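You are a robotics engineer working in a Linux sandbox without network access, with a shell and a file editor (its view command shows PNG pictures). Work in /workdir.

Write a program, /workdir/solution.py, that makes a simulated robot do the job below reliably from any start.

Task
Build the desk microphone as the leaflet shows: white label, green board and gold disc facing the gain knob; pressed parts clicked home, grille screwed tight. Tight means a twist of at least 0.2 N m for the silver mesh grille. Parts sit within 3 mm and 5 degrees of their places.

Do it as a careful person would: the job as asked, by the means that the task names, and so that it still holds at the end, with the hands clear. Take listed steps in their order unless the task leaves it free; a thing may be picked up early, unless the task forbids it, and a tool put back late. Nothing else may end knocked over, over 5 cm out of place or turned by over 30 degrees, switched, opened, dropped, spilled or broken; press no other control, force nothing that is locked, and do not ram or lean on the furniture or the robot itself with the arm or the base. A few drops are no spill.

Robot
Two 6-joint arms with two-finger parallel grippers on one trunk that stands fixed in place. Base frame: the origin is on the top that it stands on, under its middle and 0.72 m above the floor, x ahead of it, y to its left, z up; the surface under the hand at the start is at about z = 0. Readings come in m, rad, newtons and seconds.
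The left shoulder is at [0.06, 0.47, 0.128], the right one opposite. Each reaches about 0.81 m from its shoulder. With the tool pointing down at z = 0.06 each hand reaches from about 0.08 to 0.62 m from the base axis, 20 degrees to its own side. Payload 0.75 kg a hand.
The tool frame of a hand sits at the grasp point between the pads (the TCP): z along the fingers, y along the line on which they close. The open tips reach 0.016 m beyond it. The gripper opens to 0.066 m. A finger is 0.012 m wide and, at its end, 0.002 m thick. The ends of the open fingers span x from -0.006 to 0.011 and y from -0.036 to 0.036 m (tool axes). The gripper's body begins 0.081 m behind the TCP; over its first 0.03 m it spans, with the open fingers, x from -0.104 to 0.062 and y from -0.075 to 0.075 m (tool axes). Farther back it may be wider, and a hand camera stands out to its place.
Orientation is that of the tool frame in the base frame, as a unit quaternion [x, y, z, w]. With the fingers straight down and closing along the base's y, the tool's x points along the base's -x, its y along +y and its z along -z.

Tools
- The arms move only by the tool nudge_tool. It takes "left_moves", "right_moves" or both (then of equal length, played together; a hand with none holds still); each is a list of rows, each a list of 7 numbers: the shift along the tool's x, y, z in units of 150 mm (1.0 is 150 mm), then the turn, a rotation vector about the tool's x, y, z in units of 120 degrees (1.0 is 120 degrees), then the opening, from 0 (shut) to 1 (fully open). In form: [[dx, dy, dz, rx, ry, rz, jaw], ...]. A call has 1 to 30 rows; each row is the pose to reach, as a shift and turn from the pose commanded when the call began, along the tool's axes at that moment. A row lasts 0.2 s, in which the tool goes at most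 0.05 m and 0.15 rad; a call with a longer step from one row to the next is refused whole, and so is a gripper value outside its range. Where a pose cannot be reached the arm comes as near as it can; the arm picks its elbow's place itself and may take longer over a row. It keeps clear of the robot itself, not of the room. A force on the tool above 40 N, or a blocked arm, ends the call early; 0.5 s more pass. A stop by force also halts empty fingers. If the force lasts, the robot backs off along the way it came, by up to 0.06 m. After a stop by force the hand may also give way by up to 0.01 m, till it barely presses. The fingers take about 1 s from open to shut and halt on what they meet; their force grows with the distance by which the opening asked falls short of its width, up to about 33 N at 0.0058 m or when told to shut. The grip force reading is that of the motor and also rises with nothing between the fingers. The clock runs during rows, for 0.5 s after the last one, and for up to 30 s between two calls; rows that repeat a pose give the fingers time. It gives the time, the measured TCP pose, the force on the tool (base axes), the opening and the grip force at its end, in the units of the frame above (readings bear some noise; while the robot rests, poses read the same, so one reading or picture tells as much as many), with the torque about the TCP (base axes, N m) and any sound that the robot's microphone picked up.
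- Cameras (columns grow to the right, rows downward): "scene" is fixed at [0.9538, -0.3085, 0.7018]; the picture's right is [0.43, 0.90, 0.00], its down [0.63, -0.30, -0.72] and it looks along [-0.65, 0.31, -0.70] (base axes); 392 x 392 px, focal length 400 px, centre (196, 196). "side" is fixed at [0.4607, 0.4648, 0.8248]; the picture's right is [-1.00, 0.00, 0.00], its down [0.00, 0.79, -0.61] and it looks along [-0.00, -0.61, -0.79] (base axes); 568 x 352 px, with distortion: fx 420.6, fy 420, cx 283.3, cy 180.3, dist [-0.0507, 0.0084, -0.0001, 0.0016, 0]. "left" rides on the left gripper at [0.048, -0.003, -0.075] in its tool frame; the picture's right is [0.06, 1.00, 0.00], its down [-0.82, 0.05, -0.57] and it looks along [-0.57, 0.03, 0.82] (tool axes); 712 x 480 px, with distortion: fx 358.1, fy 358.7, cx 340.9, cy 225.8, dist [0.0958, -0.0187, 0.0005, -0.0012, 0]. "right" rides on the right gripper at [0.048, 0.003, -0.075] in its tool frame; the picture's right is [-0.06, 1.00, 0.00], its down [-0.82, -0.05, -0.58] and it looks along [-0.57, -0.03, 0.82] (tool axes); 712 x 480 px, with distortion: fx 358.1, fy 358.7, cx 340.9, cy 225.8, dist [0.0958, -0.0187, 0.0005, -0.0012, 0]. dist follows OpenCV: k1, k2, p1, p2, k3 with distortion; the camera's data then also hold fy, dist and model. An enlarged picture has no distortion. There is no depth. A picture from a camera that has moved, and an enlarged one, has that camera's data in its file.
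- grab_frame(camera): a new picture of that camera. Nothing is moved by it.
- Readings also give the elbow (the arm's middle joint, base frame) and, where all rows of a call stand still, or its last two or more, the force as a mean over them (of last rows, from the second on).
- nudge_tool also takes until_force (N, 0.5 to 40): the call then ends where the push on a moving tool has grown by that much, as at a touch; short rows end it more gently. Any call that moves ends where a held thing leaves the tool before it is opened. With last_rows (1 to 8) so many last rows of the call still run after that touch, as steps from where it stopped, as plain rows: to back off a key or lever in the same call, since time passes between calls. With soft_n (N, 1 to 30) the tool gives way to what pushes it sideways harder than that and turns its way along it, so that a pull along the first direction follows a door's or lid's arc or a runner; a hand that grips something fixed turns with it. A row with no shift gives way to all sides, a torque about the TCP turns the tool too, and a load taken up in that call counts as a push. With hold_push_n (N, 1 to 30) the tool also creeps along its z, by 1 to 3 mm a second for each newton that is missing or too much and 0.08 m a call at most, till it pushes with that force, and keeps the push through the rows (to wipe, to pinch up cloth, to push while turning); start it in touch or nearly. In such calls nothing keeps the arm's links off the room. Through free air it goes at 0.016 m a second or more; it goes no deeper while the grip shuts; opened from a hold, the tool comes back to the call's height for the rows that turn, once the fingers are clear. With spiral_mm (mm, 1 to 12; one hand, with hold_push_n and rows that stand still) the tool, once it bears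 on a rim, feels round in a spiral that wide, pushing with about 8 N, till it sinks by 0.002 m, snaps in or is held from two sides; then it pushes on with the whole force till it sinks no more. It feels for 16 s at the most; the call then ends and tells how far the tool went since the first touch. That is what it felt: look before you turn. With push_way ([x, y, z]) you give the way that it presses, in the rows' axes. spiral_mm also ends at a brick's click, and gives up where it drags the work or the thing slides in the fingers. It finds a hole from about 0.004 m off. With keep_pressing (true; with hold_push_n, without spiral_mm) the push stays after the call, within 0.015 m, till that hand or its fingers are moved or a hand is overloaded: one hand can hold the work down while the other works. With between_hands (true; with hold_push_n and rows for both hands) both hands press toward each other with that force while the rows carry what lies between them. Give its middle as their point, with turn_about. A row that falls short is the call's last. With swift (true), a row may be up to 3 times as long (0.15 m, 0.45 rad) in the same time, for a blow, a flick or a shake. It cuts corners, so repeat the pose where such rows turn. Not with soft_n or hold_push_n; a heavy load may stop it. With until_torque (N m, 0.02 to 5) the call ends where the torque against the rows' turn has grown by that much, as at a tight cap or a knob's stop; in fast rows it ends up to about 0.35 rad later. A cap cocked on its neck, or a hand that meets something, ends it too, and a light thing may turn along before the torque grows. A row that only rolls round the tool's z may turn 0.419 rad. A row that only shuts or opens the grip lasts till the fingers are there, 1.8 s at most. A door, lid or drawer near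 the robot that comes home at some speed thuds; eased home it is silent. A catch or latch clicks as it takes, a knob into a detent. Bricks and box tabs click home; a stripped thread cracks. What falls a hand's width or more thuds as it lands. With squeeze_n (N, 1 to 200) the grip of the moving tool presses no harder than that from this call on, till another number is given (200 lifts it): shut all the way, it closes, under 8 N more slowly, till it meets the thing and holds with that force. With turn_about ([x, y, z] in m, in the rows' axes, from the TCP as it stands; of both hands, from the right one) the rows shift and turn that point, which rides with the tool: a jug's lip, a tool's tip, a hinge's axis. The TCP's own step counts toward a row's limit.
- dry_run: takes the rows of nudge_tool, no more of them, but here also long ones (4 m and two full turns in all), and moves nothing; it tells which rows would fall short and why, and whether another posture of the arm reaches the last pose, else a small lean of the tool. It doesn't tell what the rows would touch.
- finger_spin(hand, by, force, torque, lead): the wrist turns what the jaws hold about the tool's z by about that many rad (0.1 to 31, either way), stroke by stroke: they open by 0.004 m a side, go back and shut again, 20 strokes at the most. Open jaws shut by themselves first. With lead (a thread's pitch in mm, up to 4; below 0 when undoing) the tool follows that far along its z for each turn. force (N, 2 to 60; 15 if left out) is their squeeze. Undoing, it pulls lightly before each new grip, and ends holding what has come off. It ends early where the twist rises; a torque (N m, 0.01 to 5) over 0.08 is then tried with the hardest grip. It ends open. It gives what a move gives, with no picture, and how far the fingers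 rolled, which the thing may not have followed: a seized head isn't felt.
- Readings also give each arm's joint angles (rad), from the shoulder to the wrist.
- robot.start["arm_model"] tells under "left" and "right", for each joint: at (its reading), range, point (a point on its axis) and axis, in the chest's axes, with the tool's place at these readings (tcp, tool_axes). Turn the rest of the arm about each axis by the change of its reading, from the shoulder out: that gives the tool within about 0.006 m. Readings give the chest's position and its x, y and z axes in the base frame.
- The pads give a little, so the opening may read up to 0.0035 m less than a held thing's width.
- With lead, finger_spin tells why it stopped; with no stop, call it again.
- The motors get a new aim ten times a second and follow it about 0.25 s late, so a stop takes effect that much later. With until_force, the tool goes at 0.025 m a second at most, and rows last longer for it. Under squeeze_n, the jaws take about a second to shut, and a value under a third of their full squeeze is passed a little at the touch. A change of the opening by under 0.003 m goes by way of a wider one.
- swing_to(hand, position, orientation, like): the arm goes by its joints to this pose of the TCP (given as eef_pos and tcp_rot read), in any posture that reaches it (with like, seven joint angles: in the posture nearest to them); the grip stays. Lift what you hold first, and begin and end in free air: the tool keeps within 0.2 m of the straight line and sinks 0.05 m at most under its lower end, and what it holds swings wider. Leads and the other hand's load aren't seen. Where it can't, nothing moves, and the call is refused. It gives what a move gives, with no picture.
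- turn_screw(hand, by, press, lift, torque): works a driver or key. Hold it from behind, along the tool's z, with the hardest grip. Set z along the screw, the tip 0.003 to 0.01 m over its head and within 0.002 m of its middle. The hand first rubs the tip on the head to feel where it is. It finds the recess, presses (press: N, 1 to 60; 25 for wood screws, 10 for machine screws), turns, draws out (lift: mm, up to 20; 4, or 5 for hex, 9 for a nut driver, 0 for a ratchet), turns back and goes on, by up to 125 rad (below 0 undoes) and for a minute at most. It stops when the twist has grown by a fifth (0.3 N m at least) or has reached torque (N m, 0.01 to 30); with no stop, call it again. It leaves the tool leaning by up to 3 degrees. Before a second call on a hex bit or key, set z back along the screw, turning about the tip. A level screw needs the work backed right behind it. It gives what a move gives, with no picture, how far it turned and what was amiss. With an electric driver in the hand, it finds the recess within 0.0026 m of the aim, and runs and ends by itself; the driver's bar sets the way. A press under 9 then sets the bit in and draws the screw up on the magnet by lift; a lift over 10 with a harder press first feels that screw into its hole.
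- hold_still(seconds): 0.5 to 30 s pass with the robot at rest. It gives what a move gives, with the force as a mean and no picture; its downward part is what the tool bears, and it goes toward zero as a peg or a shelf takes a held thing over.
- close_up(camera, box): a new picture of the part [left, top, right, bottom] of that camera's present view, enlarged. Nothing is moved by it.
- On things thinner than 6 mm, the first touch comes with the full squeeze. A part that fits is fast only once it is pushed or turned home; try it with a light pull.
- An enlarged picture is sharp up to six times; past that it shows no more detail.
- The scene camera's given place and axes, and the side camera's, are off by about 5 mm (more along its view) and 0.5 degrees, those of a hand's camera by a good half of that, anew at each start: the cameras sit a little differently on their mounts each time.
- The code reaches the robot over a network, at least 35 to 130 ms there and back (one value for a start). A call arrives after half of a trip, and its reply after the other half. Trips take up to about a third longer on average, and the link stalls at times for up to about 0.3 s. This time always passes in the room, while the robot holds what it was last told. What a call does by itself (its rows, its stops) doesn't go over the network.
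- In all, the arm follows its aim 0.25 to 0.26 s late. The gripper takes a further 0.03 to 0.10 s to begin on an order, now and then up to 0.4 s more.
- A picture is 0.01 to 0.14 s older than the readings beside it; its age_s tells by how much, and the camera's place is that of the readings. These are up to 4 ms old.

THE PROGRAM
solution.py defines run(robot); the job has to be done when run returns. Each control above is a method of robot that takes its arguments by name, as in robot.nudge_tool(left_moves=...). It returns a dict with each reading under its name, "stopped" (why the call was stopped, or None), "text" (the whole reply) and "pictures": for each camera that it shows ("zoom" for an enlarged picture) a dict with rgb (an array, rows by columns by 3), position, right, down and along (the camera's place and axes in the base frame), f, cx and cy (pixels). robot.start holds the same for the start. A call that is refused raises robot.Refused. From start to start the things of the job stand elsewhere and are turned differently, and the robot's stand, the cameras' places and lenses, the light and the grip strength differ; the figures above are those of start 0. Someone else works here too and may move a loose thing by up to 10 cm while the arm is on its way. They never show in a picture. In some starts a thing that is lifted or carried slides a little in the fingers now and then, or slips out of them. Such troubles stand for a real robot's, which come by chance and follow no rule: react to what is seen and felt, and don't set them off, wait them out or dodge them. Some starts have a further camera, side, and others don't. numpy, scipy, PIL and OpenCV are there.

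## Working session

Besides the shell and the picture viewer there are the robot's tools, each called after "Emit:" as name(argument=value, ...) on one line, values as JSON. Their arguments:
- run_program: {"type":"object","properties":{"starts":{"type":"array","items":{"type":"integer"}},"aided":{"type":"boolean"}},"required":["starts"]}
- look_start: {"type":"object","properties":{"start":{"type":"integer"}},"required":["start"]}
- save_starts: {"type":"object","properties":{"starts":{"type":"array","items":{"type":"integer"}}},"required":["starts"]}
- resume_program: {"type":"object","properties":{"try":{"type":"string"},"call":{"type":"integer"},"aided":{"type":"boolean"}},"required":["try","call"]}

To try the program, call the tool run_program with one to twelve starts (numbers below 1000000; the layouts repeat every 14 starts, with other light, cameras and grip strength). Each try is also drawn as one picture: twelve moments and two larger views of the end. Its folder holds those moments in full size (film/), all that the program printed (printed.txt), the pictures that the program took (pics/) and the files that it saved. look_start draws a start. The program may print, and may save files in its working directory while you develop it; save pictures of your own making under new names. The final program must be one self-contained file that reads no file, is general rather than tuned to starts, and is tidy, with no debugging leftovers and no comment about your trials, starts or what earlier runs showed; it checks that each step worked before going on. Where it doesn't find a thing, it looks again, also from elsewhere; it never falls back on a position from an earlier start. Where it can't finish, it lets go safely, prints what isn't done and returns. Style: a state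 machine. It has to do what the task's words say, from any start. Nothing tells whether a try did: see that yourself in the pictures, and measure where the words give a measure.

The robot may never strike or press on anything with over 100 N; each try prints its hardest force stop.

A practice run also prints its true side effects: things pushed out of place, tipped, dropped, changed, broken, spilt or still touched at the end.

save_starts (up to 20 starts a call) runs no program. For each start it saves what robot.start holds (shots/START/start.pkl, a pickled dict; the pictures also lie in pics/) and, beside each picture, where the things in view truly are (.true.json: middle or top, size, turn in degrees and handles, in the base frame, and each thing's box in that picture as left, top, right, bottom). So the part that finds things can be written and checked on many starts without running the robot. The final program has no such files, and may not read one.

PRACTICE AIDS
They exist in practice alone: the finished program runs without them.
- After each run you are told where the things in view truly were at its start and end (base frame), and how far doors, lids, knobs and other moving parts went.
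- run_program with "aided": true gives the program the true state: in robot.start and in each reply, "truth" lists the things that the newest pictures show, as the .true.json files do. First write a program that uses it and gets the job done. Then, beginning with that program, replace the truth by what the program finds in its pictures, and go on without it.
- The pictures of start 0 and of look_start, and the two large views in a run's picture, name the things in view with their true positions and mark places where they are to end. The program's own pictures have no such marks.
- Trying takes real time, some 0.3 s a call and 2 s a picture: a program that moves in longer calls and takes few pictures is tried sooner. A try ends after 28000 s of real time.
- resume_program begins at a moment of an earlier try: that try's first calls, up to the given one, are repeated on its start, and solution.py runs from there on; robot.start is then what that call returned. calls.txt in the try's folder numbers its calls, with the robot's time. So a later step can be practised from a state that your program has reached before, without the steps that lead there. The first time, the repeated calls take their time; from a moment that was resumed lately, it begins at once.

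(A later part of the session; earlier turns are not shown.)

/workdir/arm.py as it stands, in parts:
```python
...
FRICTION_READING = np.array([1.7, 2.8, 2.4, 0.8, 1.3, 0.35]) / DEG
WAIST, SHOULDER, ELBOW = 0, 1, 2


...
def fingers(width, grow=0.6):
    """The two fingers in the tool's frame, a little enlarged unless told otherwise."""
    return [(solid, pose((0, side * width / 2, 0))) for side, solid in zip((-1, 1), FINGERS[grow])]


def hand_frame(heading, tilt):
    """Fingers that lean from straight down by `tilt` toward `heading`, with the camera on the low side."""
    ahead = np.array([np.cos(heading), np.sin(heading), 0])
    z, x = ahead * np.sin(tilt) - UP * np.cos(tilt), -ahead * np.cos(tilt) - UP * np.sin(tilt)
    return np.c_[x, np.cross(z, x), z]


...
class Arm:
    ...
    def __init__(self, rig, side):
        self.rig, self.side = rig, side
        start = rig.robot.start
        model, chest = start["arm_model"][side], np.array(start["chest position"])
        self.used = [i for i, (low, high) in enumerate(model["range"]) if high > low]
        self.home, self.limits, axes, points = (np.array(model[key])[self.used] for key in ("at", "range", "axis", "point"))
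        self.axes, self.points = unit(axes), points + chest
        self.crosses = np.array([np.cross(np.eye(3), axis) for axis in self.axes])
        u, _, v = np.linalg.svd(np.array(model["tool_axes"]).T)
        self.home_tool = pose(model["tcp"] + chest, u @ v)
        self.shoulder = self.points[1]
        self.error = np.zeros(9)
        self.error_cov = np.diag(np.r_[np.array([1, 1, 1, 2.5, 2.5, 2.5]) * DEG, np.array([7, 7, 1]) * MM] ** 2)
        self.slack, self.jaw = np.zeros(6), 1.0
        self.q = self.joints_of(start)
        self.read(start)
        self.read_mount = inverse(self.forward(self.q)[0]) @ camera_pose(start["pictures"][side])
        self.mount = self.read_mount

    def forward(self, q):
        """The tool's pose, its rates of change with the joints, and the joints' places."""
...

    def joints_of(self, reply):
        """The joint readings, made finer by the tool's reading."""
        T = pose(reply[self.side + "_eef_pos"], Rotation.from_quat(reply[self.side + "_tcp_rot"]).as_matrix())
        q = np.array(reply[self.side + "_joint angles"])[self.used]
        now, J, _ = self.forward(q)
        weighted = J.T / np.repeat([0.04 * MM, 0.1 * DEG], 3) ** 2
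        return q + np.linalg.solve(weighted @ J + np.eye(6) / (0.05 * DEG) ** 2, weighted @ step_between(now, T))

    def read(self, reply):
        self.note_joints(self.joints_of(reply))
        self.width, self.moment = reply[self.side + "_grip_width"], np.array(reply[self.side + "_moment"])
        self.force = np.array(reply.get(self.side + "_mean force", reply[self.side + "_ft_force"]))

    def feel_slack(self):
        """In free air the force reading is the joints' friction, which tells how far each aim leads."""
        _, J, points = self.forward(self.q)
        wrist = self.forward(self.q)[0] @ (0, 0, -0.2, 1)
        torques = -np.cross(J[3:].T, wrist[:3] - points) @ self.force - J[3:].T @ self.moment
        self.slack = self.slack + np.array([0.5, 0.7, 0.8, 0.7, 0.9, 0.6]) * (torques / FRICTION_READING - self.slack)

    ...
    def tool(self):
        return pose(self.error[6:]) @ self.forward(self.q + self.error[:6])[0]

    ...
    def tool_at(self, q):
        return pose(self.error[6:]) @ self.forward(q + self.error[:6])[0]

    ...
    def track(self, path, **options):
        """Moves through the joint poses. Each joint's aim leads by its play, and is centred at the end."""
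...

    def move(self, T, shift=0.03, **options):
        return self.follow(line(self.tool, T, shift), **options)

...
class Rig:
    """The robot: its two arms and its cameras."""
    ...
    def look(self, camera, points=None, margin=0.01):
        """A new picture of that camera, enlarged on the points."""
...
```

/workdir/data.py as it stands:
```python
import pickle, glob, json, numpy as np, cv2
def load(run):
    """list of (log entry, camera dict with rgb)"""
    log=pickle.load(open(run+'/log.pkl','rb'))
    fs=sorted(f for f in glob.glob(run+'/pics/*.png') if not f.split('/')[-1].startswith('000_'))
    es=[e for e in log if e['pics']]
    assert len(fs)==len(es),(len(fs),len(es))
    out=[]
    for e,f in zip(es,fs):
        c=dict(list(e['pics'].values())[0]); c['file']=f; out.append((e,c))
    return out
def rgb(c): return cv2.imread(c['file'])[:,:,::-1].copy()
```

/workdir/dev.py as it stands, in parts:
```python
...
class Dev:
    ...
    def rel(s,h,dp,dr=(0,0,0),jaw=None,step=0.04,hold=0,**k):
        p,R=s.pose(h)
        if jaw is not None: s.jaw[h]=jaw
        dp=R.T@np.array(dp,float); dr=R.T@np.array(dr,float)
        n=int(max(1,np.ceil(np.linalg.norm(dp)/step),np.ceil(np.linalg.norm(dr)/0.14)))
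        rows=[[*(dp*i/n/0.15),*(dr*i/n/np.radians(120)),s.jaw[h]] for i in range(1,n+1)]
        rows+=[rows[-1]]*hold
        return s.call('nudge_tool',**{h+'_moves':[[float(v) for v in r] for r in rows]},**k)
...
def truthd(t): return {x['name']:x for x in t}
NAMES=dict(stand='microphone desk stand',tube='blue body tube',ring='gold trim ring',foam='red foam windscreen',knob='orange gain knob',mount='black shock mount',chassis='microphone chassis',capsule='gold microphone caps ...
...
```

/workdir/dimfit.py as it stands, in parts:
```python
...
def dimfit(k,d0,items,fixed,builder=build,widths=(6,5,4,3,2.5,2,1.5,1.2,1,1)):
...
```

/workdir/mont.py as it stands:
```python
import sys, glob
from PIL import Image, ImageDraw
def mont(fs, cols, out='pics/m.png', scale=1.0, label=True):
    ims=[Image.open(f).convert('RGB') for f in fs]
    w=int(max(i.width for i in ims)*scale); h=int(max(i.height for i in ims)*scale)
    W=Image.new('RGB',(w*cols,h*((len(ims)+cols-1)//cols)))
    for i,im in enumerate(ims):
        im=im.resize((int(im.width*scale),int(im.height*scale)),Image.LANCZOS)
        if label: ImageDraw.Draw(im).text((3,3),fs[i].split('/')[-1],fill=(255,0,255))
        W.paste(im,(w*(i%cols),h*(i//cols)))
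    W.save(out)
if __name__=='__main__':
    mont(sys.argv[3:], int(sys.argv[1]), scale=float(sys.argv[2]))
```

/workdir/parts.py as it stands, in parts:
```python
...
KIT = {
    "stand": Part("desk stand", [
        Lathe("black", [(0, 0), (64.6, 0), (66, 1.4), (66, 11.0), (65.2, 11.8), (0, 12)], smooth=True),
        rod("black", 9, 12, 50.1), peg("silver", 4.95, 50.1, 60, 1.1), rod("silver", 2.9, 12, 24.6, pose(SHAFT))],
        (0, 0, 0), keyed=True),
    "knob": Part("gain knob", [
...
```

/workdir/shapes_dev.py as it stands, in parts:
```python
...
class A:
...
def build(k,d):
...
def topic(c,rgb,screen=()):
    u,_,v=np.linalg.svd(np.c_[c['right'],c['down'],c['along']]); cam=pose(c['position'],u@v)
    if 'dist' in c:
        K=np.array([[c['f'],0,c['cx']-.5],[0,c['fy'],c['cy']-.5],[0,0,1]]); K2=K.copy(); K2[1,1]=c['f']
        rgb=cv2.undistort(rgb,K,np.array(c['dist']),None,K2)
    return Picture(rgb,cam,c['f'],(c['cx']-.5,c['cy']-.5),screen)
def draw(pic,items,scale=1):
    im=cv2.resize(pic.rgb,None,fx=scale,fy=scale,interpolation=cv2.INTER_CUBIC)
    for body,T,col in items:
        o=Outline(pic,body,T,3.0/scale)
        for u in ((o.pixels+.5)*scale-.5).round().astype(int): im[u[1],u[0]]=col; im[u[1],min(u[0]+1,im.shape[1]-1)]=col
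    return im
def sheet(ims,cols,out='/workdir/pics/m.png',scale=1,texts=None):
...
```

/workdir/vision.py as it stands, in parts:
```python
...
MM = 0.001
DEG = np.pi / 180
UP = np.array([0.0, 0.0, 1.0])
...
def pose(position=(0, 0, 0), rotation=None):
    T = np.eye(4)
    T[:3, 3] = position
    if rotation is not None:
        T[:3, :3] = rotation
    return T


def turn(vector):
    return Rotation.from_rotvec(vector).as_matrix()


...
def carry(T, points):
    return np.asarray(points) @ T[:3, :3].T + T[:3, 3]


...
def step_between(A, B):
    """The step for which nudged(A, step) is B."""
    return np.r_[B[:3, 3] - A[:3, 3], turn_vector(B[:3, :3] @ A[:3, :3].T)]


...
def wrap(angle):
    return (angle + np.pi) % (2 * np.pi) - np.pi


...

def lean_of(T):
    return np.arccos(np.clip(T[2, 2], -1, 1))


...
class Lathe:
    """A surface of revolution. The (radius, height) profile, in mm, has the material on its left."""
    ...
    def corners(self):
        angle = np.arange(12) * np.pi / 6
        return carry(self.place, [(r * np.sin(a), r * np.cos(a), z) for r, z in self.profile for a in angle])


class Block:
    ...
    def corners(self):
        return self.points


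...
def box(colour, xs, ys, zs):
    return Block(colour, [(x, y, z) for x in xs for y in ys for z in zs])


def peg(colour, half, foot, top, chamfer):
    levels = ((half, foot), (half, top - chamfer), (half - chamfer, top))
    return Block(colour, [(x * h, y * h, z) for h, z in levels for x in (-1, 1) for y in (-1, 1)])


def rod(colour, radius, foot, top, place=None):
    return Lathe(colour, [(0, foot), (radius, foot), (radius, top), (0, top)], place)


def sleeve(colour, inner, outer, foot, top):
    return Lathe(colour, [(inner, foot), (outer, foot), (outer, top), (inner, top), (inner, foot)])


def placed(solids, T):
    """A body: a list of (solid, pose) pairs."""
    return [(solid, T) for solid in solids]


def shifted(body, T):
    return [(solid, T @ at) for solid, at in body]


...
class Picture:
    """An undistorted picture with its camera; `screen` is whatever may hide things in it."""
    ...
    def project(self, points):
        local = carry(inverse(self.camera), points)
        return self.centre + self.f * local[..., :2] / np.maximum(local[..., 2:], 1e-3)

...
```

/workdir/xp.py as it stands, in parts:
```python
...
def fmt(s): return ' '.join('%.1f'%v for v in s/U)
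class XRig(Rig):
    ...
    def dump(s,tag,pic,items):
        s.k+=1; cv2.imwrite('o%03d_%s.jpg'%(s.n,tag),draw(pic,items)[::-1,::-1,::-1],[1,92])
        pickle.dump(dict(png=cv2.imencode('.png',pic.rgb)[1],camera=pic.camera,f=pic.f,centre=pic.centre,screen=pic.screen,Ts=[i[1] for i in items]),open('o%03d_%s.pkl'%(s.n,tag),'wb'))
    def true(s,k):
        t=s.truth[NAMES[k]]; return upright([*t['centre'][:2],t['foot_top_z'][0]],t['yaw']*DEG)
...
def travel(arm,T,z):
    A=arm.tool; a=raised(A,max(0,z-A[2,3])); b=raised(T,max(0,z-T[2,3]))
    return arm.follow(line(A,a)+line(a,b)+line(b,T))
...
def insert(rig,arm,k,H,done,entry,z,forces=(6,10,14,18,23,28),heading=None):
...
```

View /workdir/pics/m.png

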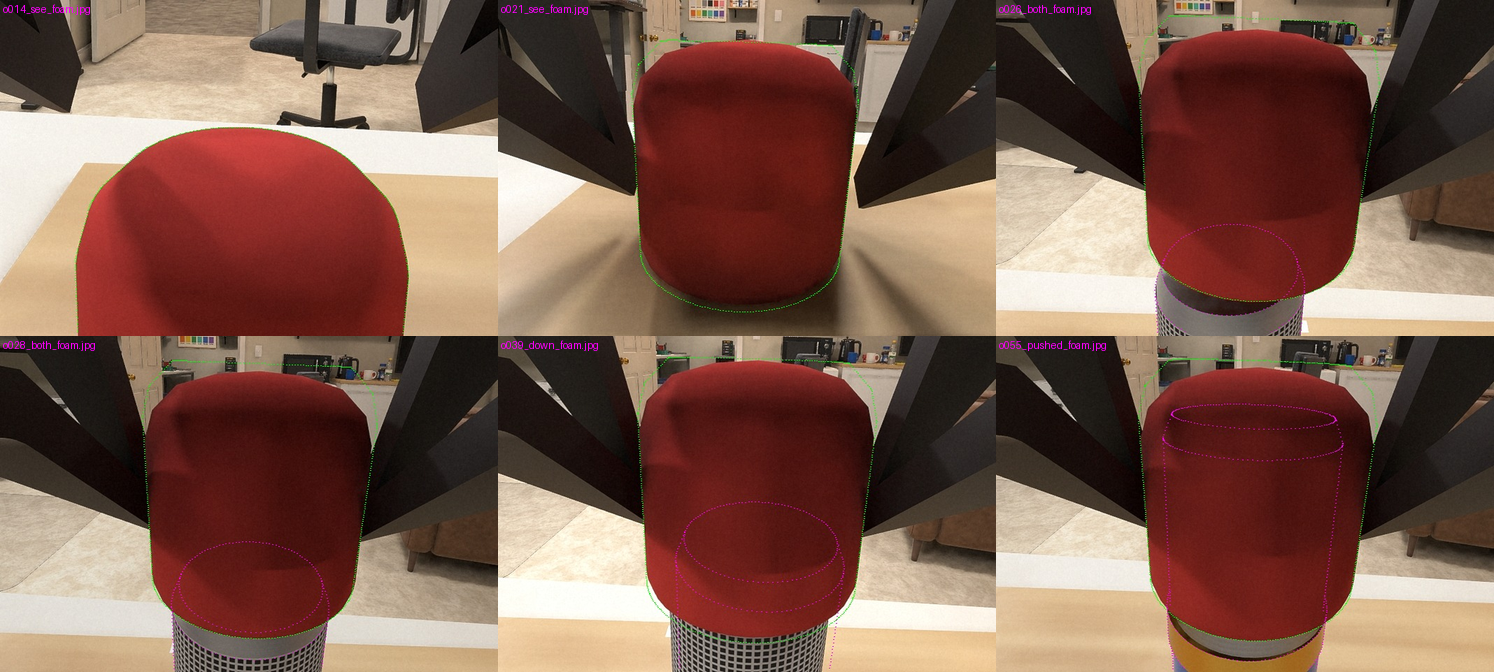

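```bash
cd /workdir && cat > df2.py <<'E'
from dimfit import *
import glob, arm
from parts import KIT
D=dict(
 stand=dict(R=66,c0=1.4,h=11,r1=65,h1=12,r2=30,h2=15,rp=9,hp=50,pw=5,H=60,pc=1.1,sy=40,sr=3,sh=24.6),
 foam=dict(R=29,r0=28,h0=1,h1=41,r2=27,h2=48,r3=21,h3=53.5,r4=11,h4=56,H=57),
 chassis=dict(R=23,r0=22,h0=2,hc=22,rs=20.4,hs=27,fx=17.4,fy=4,f0=78,rf=20.4,f1=88.5,rt=19,f2=90,pw=5,H=98,pc=1.1,gx=14,gy=4.6),
 capsule=dict(bw=9,bh=10,R=15,t=4.9,zc=25,rg=13.8,tg=5.5),
 grille=dict(R=23.5,rt=21.15,H=57,c0=51),
 mount=dict(R=29,ri=25.42,z0=11.9,H=31.8,rh=15.6,hh=19.6,pw=4.95,ph=29.4,pc=1.1,l0=15.5,l1=27.6,la=30.5),
 tube=dict(R=23.5,ri=21,H=50), ring=dict(R=24.5,ri=21.5,H=10), knob=dict(R=8.8,hs=12.8,rt=8,ht=13.7,rc=6.8,H=14))
FIX=dict(stand=['R','H','r2'],foam=['R','H','r4'],chassis=['H','R'],capsule=['R'],grille=['R'],mount=['R'],tube=['R'],ring=['R'],knob=['H'])
def b2(k,d):
    a=A(d)
    if k=='foam': S=[Lathe('red',[(0,0),(a.r0,0),(a.R,a.h0),(a.R,a.h1),(a.r2,a.h2),(a.r3,a.h3),(a.r4,a.h4),(0,a.H)],smooth=True)]
    elif k=='stand': S=[Lathe('black',[(0,0),(a.R-a.c0,0),(a.R,a.c0),(a.R,a.h),(a.r1,a.h1),(a.r2,a.h2),(0,a.h2)],smooth=True),rod('black',a.rp,a.h2,a.hp),peg('silver',a.pw,a.hp,a.H,a.pc),rod('silver',a.sr,a.h,a.sh,pose((0,-a.sy*MM,0)))]
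    elif k=='chassis': S=[Lathe('black',[(0,0),(a.r0,0),(a.R,a.h0),(a.R,a.hc),(0,a.hc)]),rod('silver',a.rs,a.hc,a.hs),box('silver',(-a.fx,a.fx),(-a.fy,a.fy),(a.hs,a.f0)),box('green',(-a.gx,a.gx),(-a.gy,-a.fy+1),(a.hs+1,a.f0-.5)),Lathe('silver',[(0,a.f0),(a.rf,a.f0),(a.rf,a.f1),(a.rt,a.f2),(0,a.f2)]),peg('silver',a.pw,a.f2,a.H,a.pc)]
    else: return build(k,d)
    return placed(S,np.eye(4))
def loadp(f):
    d=pickle.load(open(f,'rb')); return dict(pic=Picture(cv2.imdecode(d['png'],1),d['camera'],d['f'],d['centre'],d['screen']),T=d['Ts'][0],f=f)
def items(k):
    fs=[f for r in ('014','015','016','018','023') for t in ('see','held') for f in sorted(glob.glob('runs/%s_start13/o*_%s_%s.pkl'%(r,t,k)))]
    if k=='stand': fs=[f for f in fs if '/o005' in f and ('014' in f or '015' in f)]
    fs=[f for f in fs if not('015' in f and int(f.split('/o')[1][:3])>217)]
    if k in('foam','grille'): fs+=sorted(glob.glob('runs/0[12][38]_start13/o*_both_%s.pkl'%k))[:1]
    out=[loadp(f) for f in fs]
    for f in pickle.load(open('fits1.pkl','rb')):
        if f['k']==k: out.append(dict(pic=topic(f['c'],rgb(f['c']),placed(fingers(0.066,3),f['tool'])),T=f['T']))
    return out
if __name__=='__main__':
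    ims=[]
    for k in sys.argv[1:]:
        it=items(k)
        d=dimfit(k,D[k],it,FIX[k],b2,widths=(8,8,6,6,5,4,3,2.5,2,1.5,1.2,1,1))
        n=sum('f' in i for i in it)
        for f in [it[i] for i in sorted({max(n-3,0),max(n-2,0),n-1,len(it)-1})]: ims.append(draw(f['pic'],[(b2(k,d),f['T'],(0,255,0))])[::-1,::-1][:480,:712])
    sheet(ims,4,scale=0.62)
E
time python3 df2.py foam chassis stand capsule
```

```text
foam dict(R=29.00,r0=28.00,h0=3.09,h1=39.96,r2=27.00,h2=46.97,r3=20.98,h3=53.01,r4=11.00,h4=56.01,H=57.00) weak: [] sup [0.89 0.91 0.68 0.78 0.77 0.87 0.8  0.84 0.83 0.82 0.83 0.84]
chassis dict(R=23.00,r0=23.15,h0=-0.22,hc=22.96,rs=20.43,hs=25.12,fx=16.86,fy=3.92,f0=79.39,rf=20.06,f1=88.23,rt=18.51,f2=91.43,pw=4.97,H=98.00,pc=-0.00,gx=14.37,gy=4.14) weak: ['r0', 'h0'] sup [0.68 0.55 0.6  0.56 0.51 0.58 0.55 0.63 0.53 0.57 0.55 0.59]
stand dict(R=66.00,c0=1.35,h=10.69,r1=65.39,h1=11.70,r2=30.00,h2=15.00,rp=9.03,hp=50.20,pw=4.94,H=60.00,pc=1.22,sy=40.19,sr=2.89,sh=24.68) weak: ['h1', 'h2'] sup [0.79 0.79 0.71 0.71 0.71 0.77 0.71 0.73 0.75 0.82 0.7  0.71 0.69 0.76
 0.72 0.75 0.78]
capsule dict(bw=9.08,bh=10.29,R=15.00,t=5.04,zc=25.51,rg=13.88,tg=5.45) weak: [] sup [0.58 0.6  0.56 0.46 0.51 0.61 0.48 0.5  0.53 0.53 0.62 0.58]
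real	0m35.716s
user	0m33.830s
sys	0m0.671s
```

View /workdir/pics/m.png

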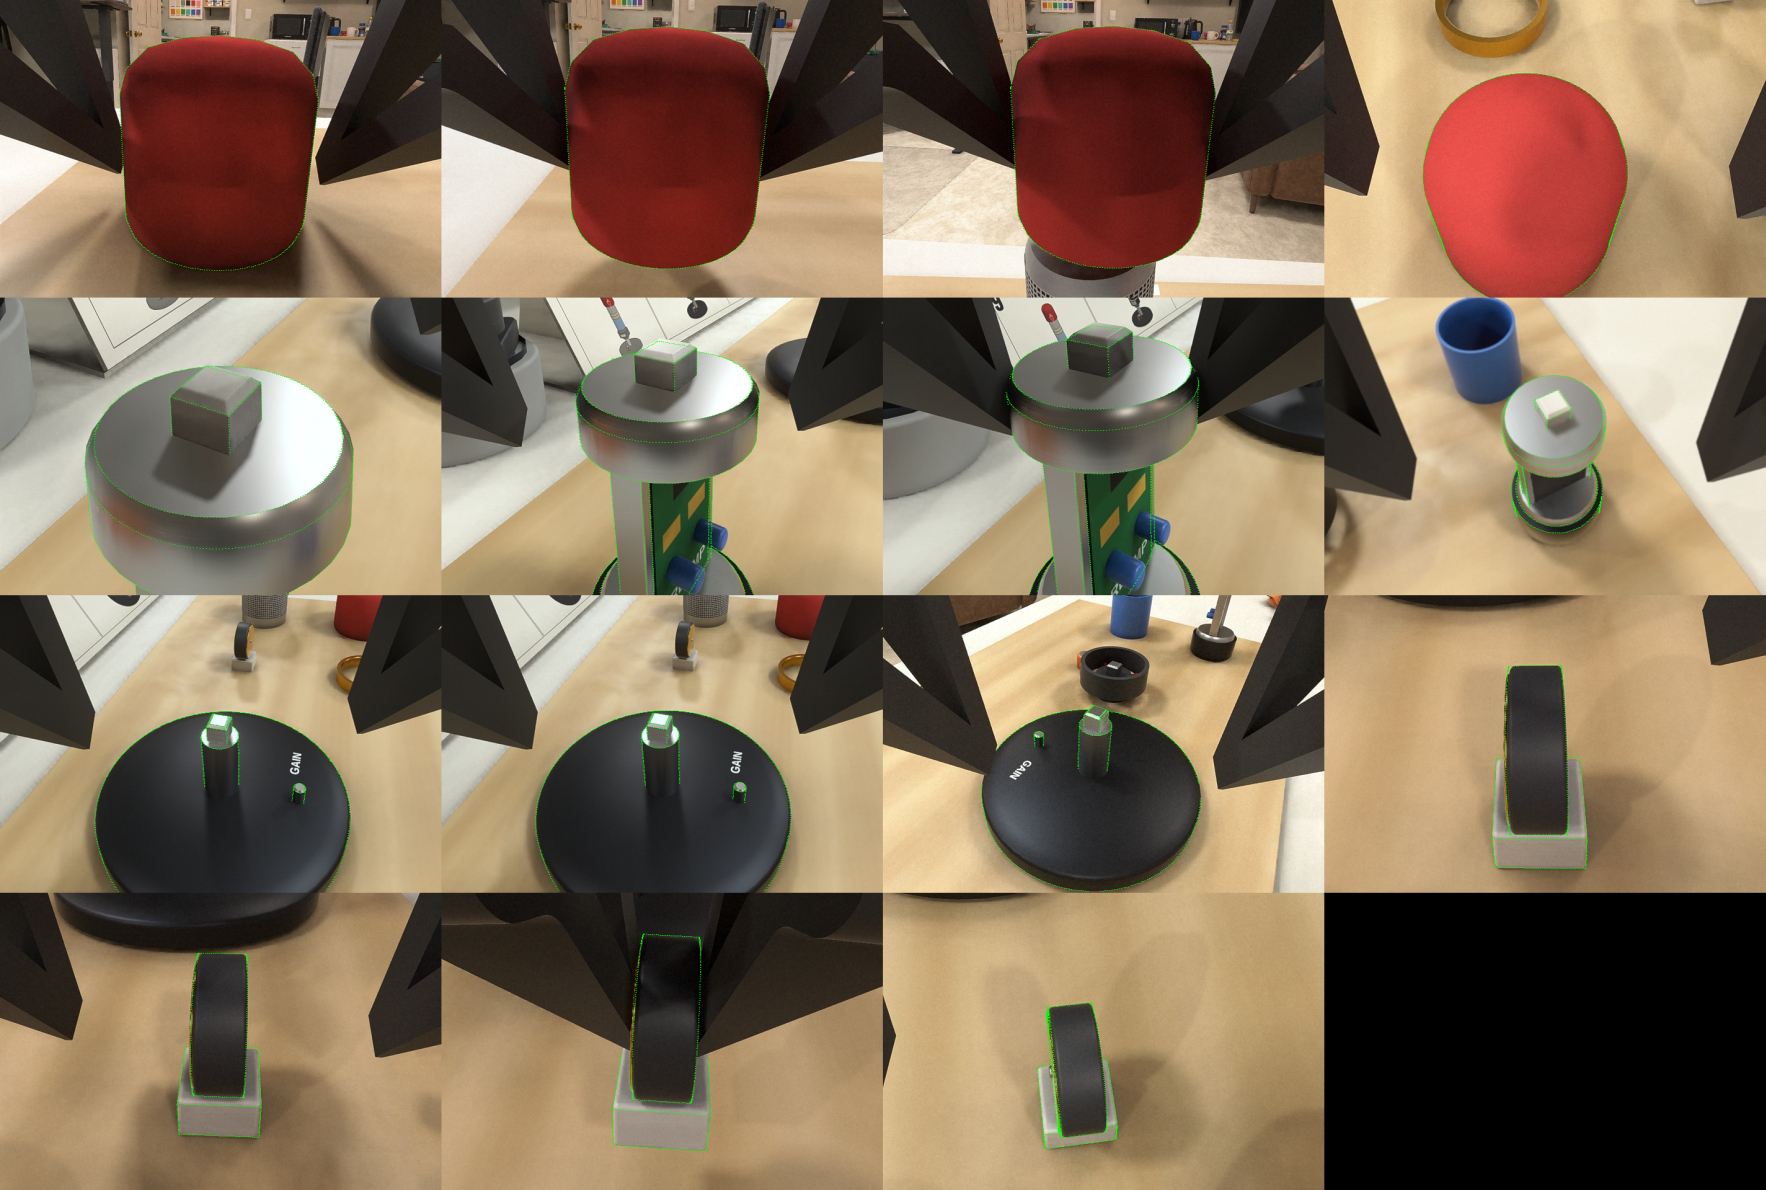

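```bash
cd /workdir; python3 - <<'E'
s=open('df2.py').read()
s=s.replace("chassis=dict(R=23,r0=22,h0=2,hc=22,rs=20.4,hs=27,fx=17.4,fy=4,f0=78,rf=20.4,f1=88.5,rt=19,f2=90,pw=5,H=98,pc=1.1,gx=14,gy=4.6)","chassis=dict(R=23,r0=22,h0=2,hc=22,rs=20.4,hs=24,r3=18.5,h3=27,fx=17,fy=4,f0=78,rf=20.05,f1=87,rt=18.5,f2=90,pw=5,H=98,pc=1.3,gx=14.2,gy=4.3)")
s=s.replace("chassis=['H','R']","chassis=['H','R','f2','pc','h3']").replace("rod('silver',a.rs,a.hc,a.hs),box('silver',(-a.fx,a.fx),(-a.fy,a.fy),(a.hs,a.f0)),box('green',(-a.gx,a.gx),(-a.gy,-a.fy+1),(a.hs+1,a.f0-.5))","Lathe('silver',[(a.rs,a.hc),(a.rs,a.hs),(a.r3,a.h3),(0,a.h3)]),box('silver',(-a.fx,a.fx),(-a.fy,a.fy),(a.h3,a.f0)),box('green',(-a.gx,a.gx),(-a.gy,-a.fy+1),(a.h3+1,a.f0-.5))")
s=s.replace("widths=(8,8,6,6,5,4,3,2.5,2,1.5,1.2,1,1)","widths=(5,4,3,3,2.5,2,1.5,1.2,1,1)")
open('df2.py','w').write(s)
E
python3 df2.py grille tube ring mount knob; python3 df2.py chassis; python3 - <<'E'
from df2 import *
it=[i for i in items('chassis') if 'f' not in i]
d=dimfit('chassis',D['chassis'],it,list(D['chassis'])[:-1],b2)
ims=[]
for f in it[:6]:
    u=f['pic'].project(carry(f['T'],(0,0,.03))); x=int(np.clip(u[0]-130,0,712-260)); y=int(np.clip(u[1]-130,0,480-260))
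    ims.append(draw(f['pic'],[(b2('chassis',d),f['T'],(255,0,255))],2)[2*y:2*y+520,2*x:2*x+520][::-1,::-1])
sheet(ims,3,scale=0.8)
E
```

```text
grille dict(R=23.50,rt=21.14,H=56.27,c0=49.77) weak: [] sup [0.77 0.71 0.33 0.61 0.62 0.7  0.55 0.63 0.62 0.62 0.56 0.54 0.54]
tube dict(R=23.50,ri=21.80,H=51.34) weak: [] sup [0.76 0.78 0.73 0.78 0.82 0.76 0.69 0.64 0.71 0.71]
ring dict(R=24.50,ri=21.78,H=10.22) weak: [] sup [0.71 0.7  0.71 0.78 0.69 0.7  0.7  0.69 0.73 0.65 0.72 0.58]
mount dict(R=29.00,ri=25.44,z0=11.72,H=31.64,rh=15.68,hh=19.37,pw=4.94,ph=29.29,pc=1.03,l0=15.25,l1=27.34,la=30.45) weak: [] sup [0.7  0.63 0.65 0.66 0.68 0.63 0.64 0.65 0.74 0.68 0.66 0.65 0.67 0.69
 0.62]
knob dict(R=8.84,hs=12.11,rt=8.09,ht=13.75,rc=6.81,H=14.00) weak: [] sup [0.5  0.52 0.58 0.62 0.51 0.52 0.55 0.63 0.66 0.54 0.45 0.4  0.48]
chassis dict(R=23.00,r0=22.72,h0=0.25,hc=21.77,rs=20.27,hs=22.44,r3=18.57,h3=27.00,fx=16.95,fy=3.92,f0=77.93,rf=20.07,f1=85.19,rt=18.56,f2=90.00,pw=4.97,H=98.00,pc=1.30,gx=14.20,gy=4.38) weak: ['r0'] sup [0.6  0.54 0.56 0.55 0.51 0.56 0.57 0.55 0.53 0.53 0.54 0.53]
chassis dict(R=23.00,r0=22.00,h0=2.00,hc=22.00,rs=20.40,hs=24.00,r3=18.50,h3=27.00,fx=17.00,fy=4.00,f0=78.00,rf=20.05,f1=87.00,rt=18.50,f2=90.00,pw=5.00,H=98.00,pc=1.30,gx=14.20,gy=4.17) weak: [] sup [0.47 0.53 0.54 0.55 0.47 0.49 0.52 0.53]
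```

View /workdir/pics/m.png

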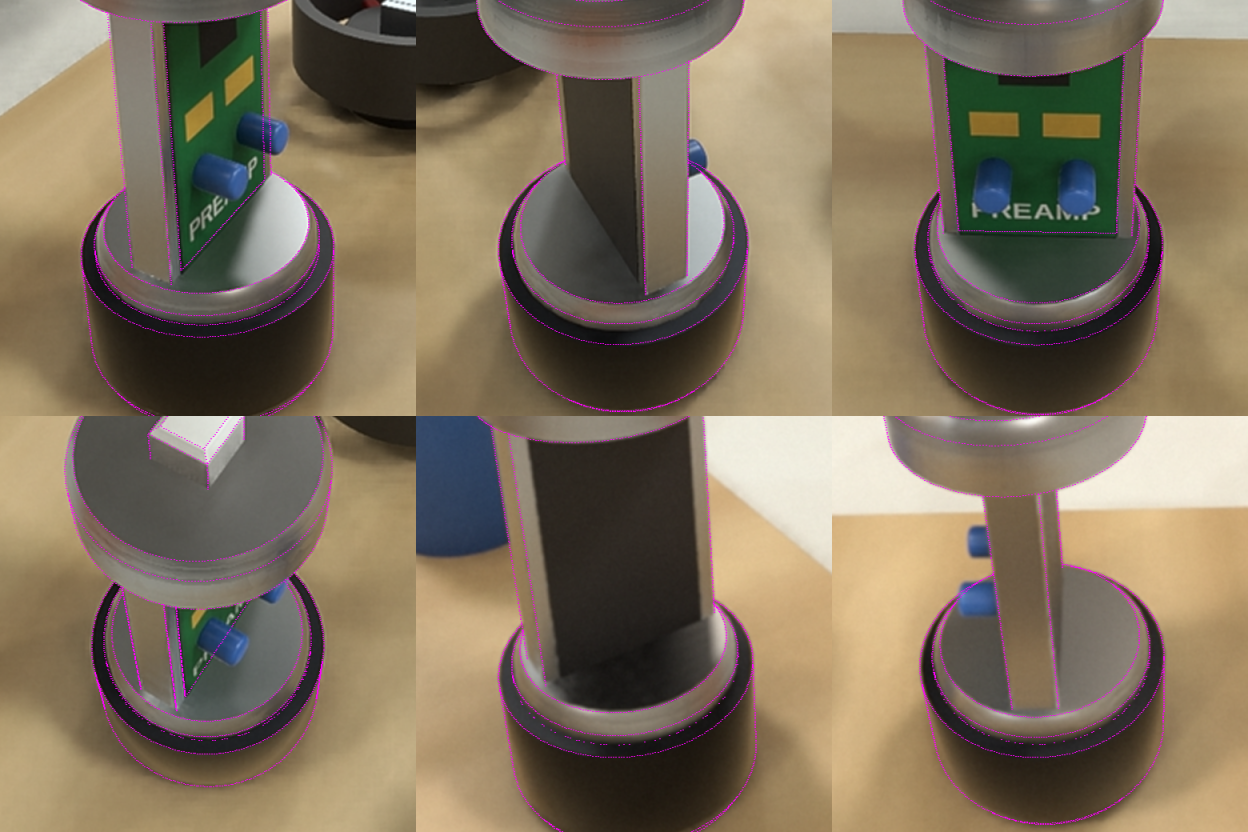

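```bash
cd /workdir && cat > parts.py <<'E'
from vision import *


# ---------------------------------------------------------------- the kit

BOARD_TOP = 7 * MM
SHAFT = pose((0, -40 * MM, 0))
DISC = pose((0, 0, 25.3 * MM), turn((np.pi / 2, 0, 0)))


class Part:
    """A part of the kit. Its own frame lies at the middle of its foot, with -y toward its front."""

    def __init__(self, title, solids, seat, keyed=False):
        self.title, self.keyed = title, keyed
        self.body = placed(solids, np.eye(4))
        self.seat = pose(np.array(seat) * MM)
        points = corners(self.body)
        self.radius, self.height = np.hypot(points[:, 0], points[:, 1]).max(), points[:, 2].max()


KIT = {
    "stand": Part("desk stand", [
        Lathe("black", [(0, 0), (64.6, 0), (66, 1.4), (66, 10.7), (65.3, 11.8), (35, 17), (0, 17)], smooth=True),
        rod("black", 9, 17, 50.1), peg("silver", 4.95, 50.1, 60, 1.2), rod("silver", 2.9, 17, 24.7, SHAFT)],
        (0, 0, 0), keyed=True),
    "knob": Part("gain knob", [
        Lathe("orange", [(0, 0), (8.8, 0), (8.8, 12.3), (8.1, 13.7), (0, 13.7)], smooth=True),
        Lathe("silver", [(6.8, 14), (0, 14)])], (0, -40, 18)),
    "mount": Part("shock mount", [
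        sleeve("black", 25.44, 29, 11.9, 31.8), rod("black", 15.65, 0, 19.6), peg("silver", 4.95, 19.6, 29.5, 1.1),
        Lathe("white", [(29.1, 15.5), (29.1, 27.6)], arc=30.5 * DEG)], (0, 0, 50), keyed=True),
    "chassis": Part("chassis", [
        rod("black", 23, 0, 22), Lathe("silver", [(20.2, 22), (20.2, 23), (18.55, 27), (0, 27)]),
        box("silver", (-17, 17), (-4, 4), (27, 78)), box("green", (-14.2, 14.2), (-4.3, -3), (28, 77.5)),
        Lathe("silver", [(0, 78), (20.07, 78), (20.07, 86), (18.55, 90), (0, 90)]),
        peg("silver", 5, 90, 98, 1.3)], (0, 0, 70), keyed=True),
    "tube": Part("body tube", [sleeve("blue", 21.6, 23.5, 0, 50)], (0, 0, 92)),
    "ring": Part("trim ring", [sleeve("gold", 21.75, 24.5, 0, 10)], (0, 0, 142)),
    "capsule": Part("capsule", [
        box("white", (-9, 9), (-9, 9), (0, 10.1)), rod("black", 15, -5, 5, DISC),
        Lathe("gold", [(13.85, 5.45), (0, 5.45)], DISC)], (0, 0, 160), keyed=True),
    "grille": Part("mesh grille", [Lathe("silver", [(0, 0), (23.5, 0), (23.5, 50.2), (21.15, 56.7), (0, 56.7)])], (0, 0, 152.3)),
    "foam": Part("foam windscreen", [
        Lathe("red", [(0, 0), (28, 0), (29, 3), (29, 40), (27, 47), (21, 53), (11, 56), (0, 57)], smooth=True)], (0, 0, 162)),
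}
E
cat > t9.py <<'E'
from df2 import *
def b3(k,d):
    a=A(d); b=[x for n in('stand','knob','mount','chassis') for x in shifted(KIT[n].body,KIT[n].seat)]
    b+=placed([sleeve('blue',a.ti,a.tR,92,a.tH)],np.eye(4))
    if k>=1: b+=placed([sleeve('gold',a.ri,a.rR,142,a.rH)],np.eye(4))
    if k==2: b+=shifted(KIT['capsule'].body,KIT['capsule'].seat)
    if k==3: b+=placed([Lathe('silver',[(0,155.3),(a.gR,155.3),(a.gR,a.gc),(a.gt,a.gH),(0,a.gH)])],np.eye(4))
    return b
d=dict(ti=21.6,tR=23.5,tH=142,ri=21.75,rR=24.5,rH=152,gR=23.5,gc=205.5,gt=21.15,gH=212)
for k,fs,free in ((0,['015_start13/o217','016_start13/o006'],['ti','tR','tH']),(1,['016_start13/o055'],['tR','ri','rR','rH']),(2,['016_start13/o108','018_start13/o004'],['tR','ri','rR','rH']),(3,['019_start13/o005','019_start13/o009'],['tR','rR','gR','gc','gt','gH'])):
    dimfit(k,d,[loadp('runs/%s_see_stand.pkl'%f) for f in fs],[x for x in d if x not in free],b3,widths=(3,2.5,2,1.5,1.2,1,1))
E
python3 t9.py
```

```text
0 dict(ti=21.39,tR=23.04,tH=142.04,ri=21.75,rR=24.50,rH=152.00,gR=23.50,gc=205.50,gt=21.15,gH=212.00) weak: [] sup [0.62 0.67]
1 dict(ti=21.60,tR=22.81,tH=142.00,ri=21.29,rR=23.95,rH=152.66,gR=23.50,gc=205.50,gt=21.15,gH=212.00) weak: ['tR'] sup [0.64]
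2 dict(ti=21.60,tR=23.12,tH=142.00,ri=21.38,rR=24.01,rH=151.99,gR=23.50,gc=205.50,gt=21.15,gH=212.00) weak: [] sup [0.46 0.65]
3 dict(ti=21.60,tR=23.19,tH=142.00,ri=21.75,rR=24.02,rH=152.00,gR=23.45,gc=205.30,gt=21.21,gH=211.24) weak: ['gc', 'gH'] sup [0.66 0.68]
```

```bash
cd /workdir && sed -i 's/sleeve("blue", 21.6, 23.5, 0, 50)/sleeve("blue", 21.35, 23.05, 0, 50)/; s/sleeve("gold", 21.75, 24.5, 0, 10)/sleeve("gold", 21.3, 24, 0, 10)/; s/(23.5, 50.2), (21.15, 56.7), (0, 56.7)/(23.5, 49.9), (21.15, 56.2), (0, 56.2)/' parts.py; ls shots; python3 mont.py 5 0.9 $(for s in 0 2 4 5 6 8 10 11 12 13; do echo shots/$s/pics/000_scene.png; done); python3 - <<'E'
import json,glob,pickle,numpy as np
for s in (0,2,4,5,6,8,10,11,12,13):
    t=json.load(open('shots/%d/pics/000_scene.true.json'%s))['things']; d=pickle.load(open('shots/%d/start.pkl'%s,'rb'))
    st=[x for x in t if 'desk stand' in x['name']]; c=d['pictures']['scene']
    print(s,st[0]['centre'][:2] if st else None,st[0]['yaw'] if st else None,np.round(c['position'],2),c['rgb'].shape,round(c['f']),list(d['pictures']),d['left_eef_pos'],d['right_eef_pos'],[(x['name'][:14],x['size'][2]) for x in t if not any(w in x['name'] for w in('micro','tube','ring','foam','knob','mount','grille','leaflet'))])
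E
```

```text
0
10
11
12
13
2
4
5
6
8
0 [0.36, -0.074] 136.0 [ 0.95 -0.31  0.7 ] (392, 392, 3) 400 ['scene', 'right', 'left', 'side'] [0.3403, 0.0926, 0.2205] [0.3045, -0.1774, 0.2916] []Traceback (most recent call last):
  File "<stdin>", line 5, in <module>
KeyError: 'size'
```

View /workdir/pics/m.png

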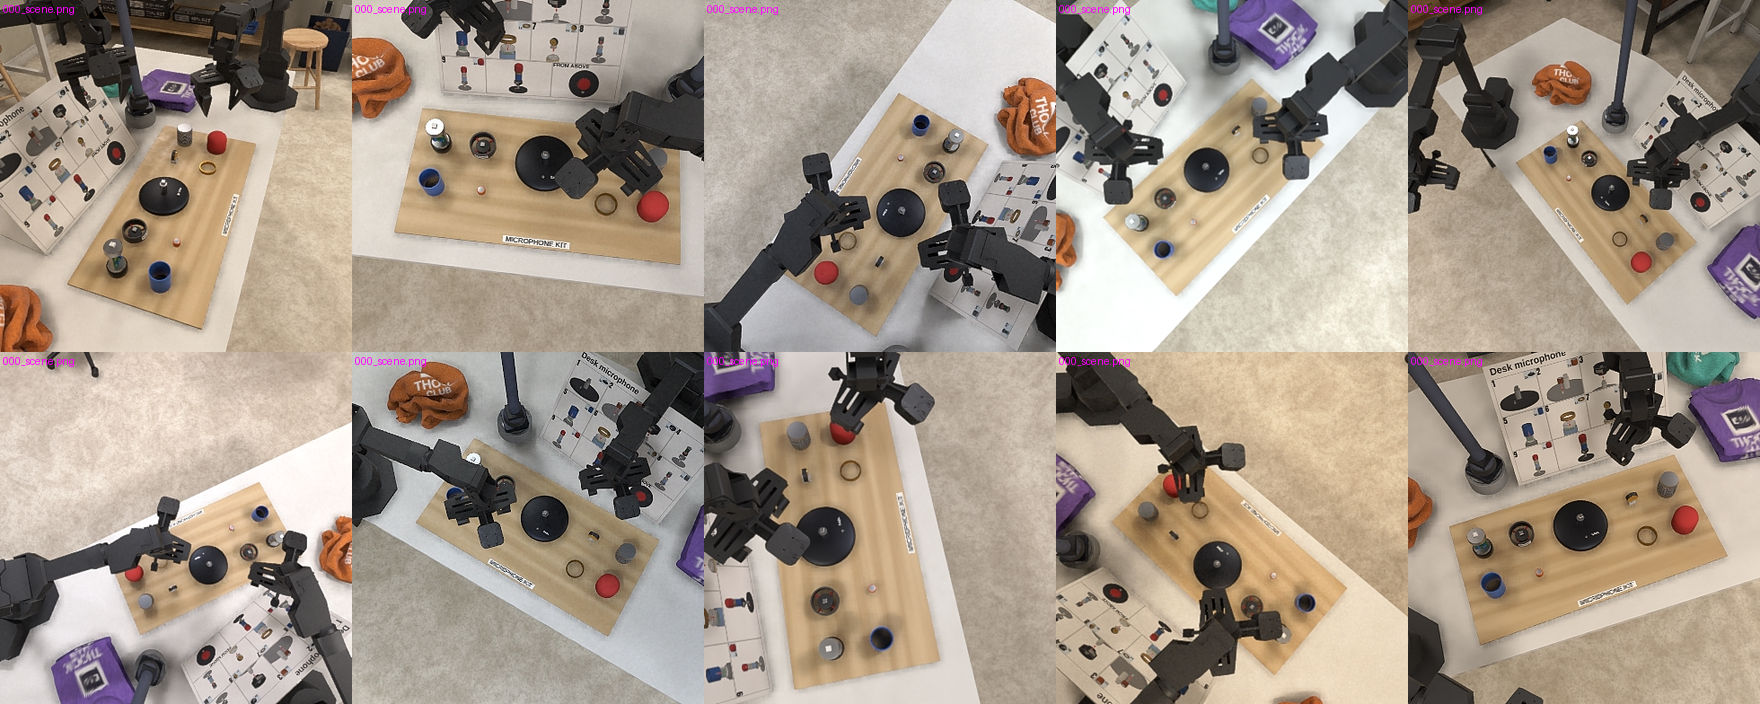

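```bash
cd /workdir
python3 - <<'E'
s=open('arm.py').read()
s=s.replace('''WAIST, SHOULDER, ELBOW = 0, 1, 2
''','''WAIST, SHOULDER, ELBOW, TWIST, BEND, ROLL = range(6)
WRIST = np.array([0, 0, -0.2])
''')
s=s.replace('''        self.shoulder = self.points[1]
''','''        self.shoulder = self.points[SHOULDER]
        self.links = np.linalg.norm(np.diff([self.shoulder, self.points[ELBOW], carry(self.home_tool, WRIST)], axis=0), axis=1)
''')
s=s.replace('''    def joints_of(self, reply):''','''    def bearings(self, wrist):
        """The waist's, shoulder's and elbow's angles that put the wrist there, each from a zero of its own."""
        span, (upper, fore) = wrist - self.shoulder, self.links
        length = np.linalg.norm(span)
        lift, bend = np.arccos(np.clip([(upper ** 2 + length ** 2 - fore ** 2) / (2 * upper * length),
                                        (upper ** 2 + fore ** 2 - length ** 2) / (2 * upper * fore)], -1, 1))
        return np.array([heading_of(span) * self.axes[WAIST, 2], -np.arcsin(span[2] / length) - lift, -bend])

    def posture(self, T):
        """The joints for a pose with the elbow up and the wrist bent down, and the wrist's distance from the shoulder."""
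        T, q = pose(-self.error[6:]) @ T, np.zeros(6)
        q[:3] = self.home[:3] + wrap(self.bearings(carry(T, WRIST)) - self.bearings(carry(self.home_tool, WRIST)))
        straight, J, _ = self.forward(q)
        R, axes = straight[:3, :3].T @ T[:3, :3], straight[:3, :3].T @ J[3:, 3:]
        way = np.sign(axes[1, 1])
        q[TWIST] = np.arctan2(way * R[1, 2], way * R[0, 2]) * np.sign(axes[2, 0])
        q[BEND] = np.arccos(np.clip(R[2, 2], -1, 1))
        q[ROLL] = np.arctan2(way * R[2, 1], -way * R[2, 0]) * np.sign(axes[2, 2])
        return q - self.error[:6], np.linalg.norm(carry(T, WRIST) - self.shoulder)

    def joints_of(self, reply):''')
s=s.replace('''        _, J, points = self.forward(self.q)
        wrist = self.forward(self.q)[0] @ (0, 0, -0.2, 1)
        torques = -np.cross(J[3:].T, wrist[:3] - points) @ self.force - J[3:].T @ self.moment''','''        T, J, points = self.forward(self.q)
        torques = -np.cross(J[3:].T, carry(T, WRIST) - points) @ self.force - J[3:].T @ self.moment''')
s=s.replace('''    def move(self, T, shift=0.03, **options):''','''    def swing(self, start, end, shift=0.035):
        """Joint poses in even steps from start (left out) to end."""
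        samples = [self.forward(start + (end - start) * k / 4)[0] for k in range(5)]
        steps = np.array([step_between(A, B) for A, B in zip(samples, samples[1:])])
        count = int(4 * max(np.linalg.norm(steps[:, :3], axis=1).max() / shift, np.linalg.norm(steps[:, 3:], axis=1).max() / 0.1)) + 1
        return [start + (end - start) * (k + 1) / count for k in range(count)]

    def move(self, T, shift=0.03, **options):''')
open('arm.py','w').write(s)
s=open('vision.py').read()
s=s.replace('''def lean_of(T):''','''def heading_of(vector):
    return np.arctan2(vector[1], vector[0])


def level(heading):
    return np.array([np.cos(heading), np.sin(heading), 0])


def lean_of(T):''')
open('vision.py','w').write(s)
E
cat > t10.py <<'E'
from xp import *
import time
class R: start=pickle.load(open('shots/0/start.pkl','rb'))
rig=Rig(R)
for a in rig.arms.values():
    print(a.links,np.degrees(a.limits).round().tolist())
    for p,h,t in (((.4,.1,.05),0.5,.4),((.3,-.1,.2),-1,.7),((.4,0,.2),1.5,0.2)):
        T=pose(p,hand_frame(h,t)); t0=time.time(); q,d=a.posture(T); t1=time.time(); print(np.degrees(q).round(),'%.3f'%d,fmt(step_between(T,a.tool_at(q))),'%.2f ms'%((t1-t0)*1e3))
import json
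for s in (0,2,4,5,6,8,10,11,12,13):
    t=truthd(json.load(open('shots/%d/pics/000_scene.true.json'%s))['things']); d=pickle.load(open('shots/%d/start.pkl'%s,'rb')); c=np.array(t[NAMES['stand']]['centre'])
    print(s,c[:2],t[NAMES['stand']]['yaw'],[round(np.hypot(*(c-np.array(d['arm_model'][h]['point'][1]))[:2]),3) for h in('left','right')],np.round(d['pictures']['scene']['position'],2),'side' in d['pictures'],np.round(d['left_eef_pos'],2),np.round(d['right_eef_pos'],2))
E
python3 t10.py
cat > solution.py <<'E'
import sys; sys.path.insert(0,'/workdir')
from xp import *
def run(robot):
    rig=XRig(robot); eye=np.array(rig.lenses['scene']['position']); out=[]
    for arm in rig.arms.values():
        span=arm.tool[:3,3]-arm.shoulder; h=heading_of(span); r=min(np.hypot(*span[:2]),.45)
        at=lambda h,r: pose(arm.shoulder*(1,1,0)+level(h)*r+UP*.35,hand_frame(h,25*DEG))
        arm.move(at(h,r))
        def hiding(h):
            T=at(h,.3); p=np.r_[carry(T,[(0,0,0),(-.1,0,-.1),(0,0,-.2)]),[arm.forward(arm.posture(T)[0])[2][ELBOW]]]
            sh=eye+(p-eye)*(eye[2]/np.maximum(eye[2]-p[:,2:],.02))
            return np.maximum(.5-np.hypot(sh[:,0]-.33,sh[:,1]+.03),0).sum()+.03*abs(h)
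        h=min(np.sign(arm.shoulder[1])*np.arange(0,76,15)*DEG,key=hiding); print(arm.side,np.degrees(h),hiding(h))
        arm.track(arm.swing(arm.q,arm.posture(at(h,.3))[0]))
    def keep(tag,pic): out.append(dict(tag=tag,png=cv2.imencode('.png',pic.rgb)[1],camera=pic.camera,f=pic.f,centre=pic.centre,screen=pic.screen))
    keep('wide',rig.look('scene')); B=rig.true('board')
    for x in(-.255,-.085,.085,.255):
        for y in(-.085,.085): keep('tile',rig.look('scene',carry(B,[(x+i*.085,y+j*.085,z) for i in(-1,1) for j in(-1,1) for z in(0,.08)]),0.02))
    if 'side' in rig.lenses: keep('side',rig.look('side'))
    pickle.dump((out,rig.truth,[{k:v for k,v in p.items() if k!='rgb'} for p in robot.start['pictures'].values()]),open('survey.pkl','wb'))
E
```

```text
[0.30588929 0.29997998] [[-175.0, 175.0], [-104.0, 70.0], [2.0, 178.0], [-175.0, 175.0], [-105.0, 126.0], [-175.0, 175.0]]
[ 56.  33.  80. -25.  68.  95.] 0.501 0.1 0.2 0.1 0.1 -0.1 0.0 0.23 ms
[ 70.  28.  65. -11.  49.  17.] 0.541 0.1 0.3 -0.1 0.0 -0.0 0.0 0.16 ms
[ 56.  55.  11.  -8. 123. 139.] 0.667 -30.7 47.1 -24.6 0.1 -0.0 0.1 0.15 ms
[0.3058496  0.30000379] [[-175.0, 175.0], [-104.0, 70.0], [2.0, 178.0], [-175.0, 175.0], [-105.0, 126.0], [-175.0, 175.0]]
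[ 63.  69.  11. -13.  81.  34.] 0.607 -0.5 -1.5 -0.2 -0.0 -0.0 -0.1 0.15 ms
[ 70.  32.  58. -34. 113. 121.] 0.555 -0.0 -0.1 0.1 -0.1 -0.1 -0.0 0.14 ms
[ 52.  53.  11.   7. 106. -32.] 0.609 -1.5 -2.2 -1.3 -0.0 0.0 -0.1 0.15 ms
0 [ 0.36  -0.074] 136.0 [np.float64(0.621), np.float64(0.497)] [ 0.95 -0.31  0.7 ] True [0.34 0.09 0.22] [ 0.3  -0.18  0.29]
2 [ 0.361 -0.073] 135.0 [np.float64(0.621), np.float64(0.498)] [0.62 0.2  0.92] True [0.35 0.07 0.22] [ 0.37 -0.28  0.25]
4 [ 0.374 -0.082] 137.0 [np.float64(0.635), np.float64(0.499)] [ 0.26 -0.    0.98] True [0.35 0.07 0.24] [ 0.25 -0.15  0.27]
5 [ 0.352 -0.055] 134.0 [np.float64(0.601), np.float64(0.507)] [0.57 0.01 0.95] True [0.33 0.13 0.22] [ 0.37 -0.2   0.22]
6 [0.293 0.001] 44.0 [np.float64(0.524), np.float64(0.525)] [ 0.68 -0.06  0.97] True [0.34 0.1  0.22] [ 0.4  -0.47  0.21]
8 [ 0.364 -0.072] 134.0 [np.float64(0.621), np.float64(0.501)] [ 0.27 -0.01  0.98] True [0.34 0.08 0.22] [ 0.35 -0.23  0.22]
10 [0.295 0.008] 44.0 [np.float64(0.518), np.float64(0.533)] [ 0.67 -0.15  1.27] True [0.32 0.15 0.22] [ 0.31 -0.16  0.22]
11 [ 0.351 -0.066] 135.0 [np.float64(0.61), np.float64(0.498)] [ 0.57 -0.19  0.96] True [0.33 0.12 0.24] [ 0.32 -0.15  0.24]
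12 [ 0.369 -0.064] 134.0 [np.float64(0.617), np.float64(0.51)] [ 0.4  -0.14  0.98] True [0.33 0.12 0.22] [ 0.36 -0.2   0.22]
13 [ 0.274 -0.014] 48.0 [np.float64(0.529), np.float64(0.504)] [ 0.48 -0.4   0.97] True [0.33 0.11 0.22] [ 0.4  -0.47  0.21]
```

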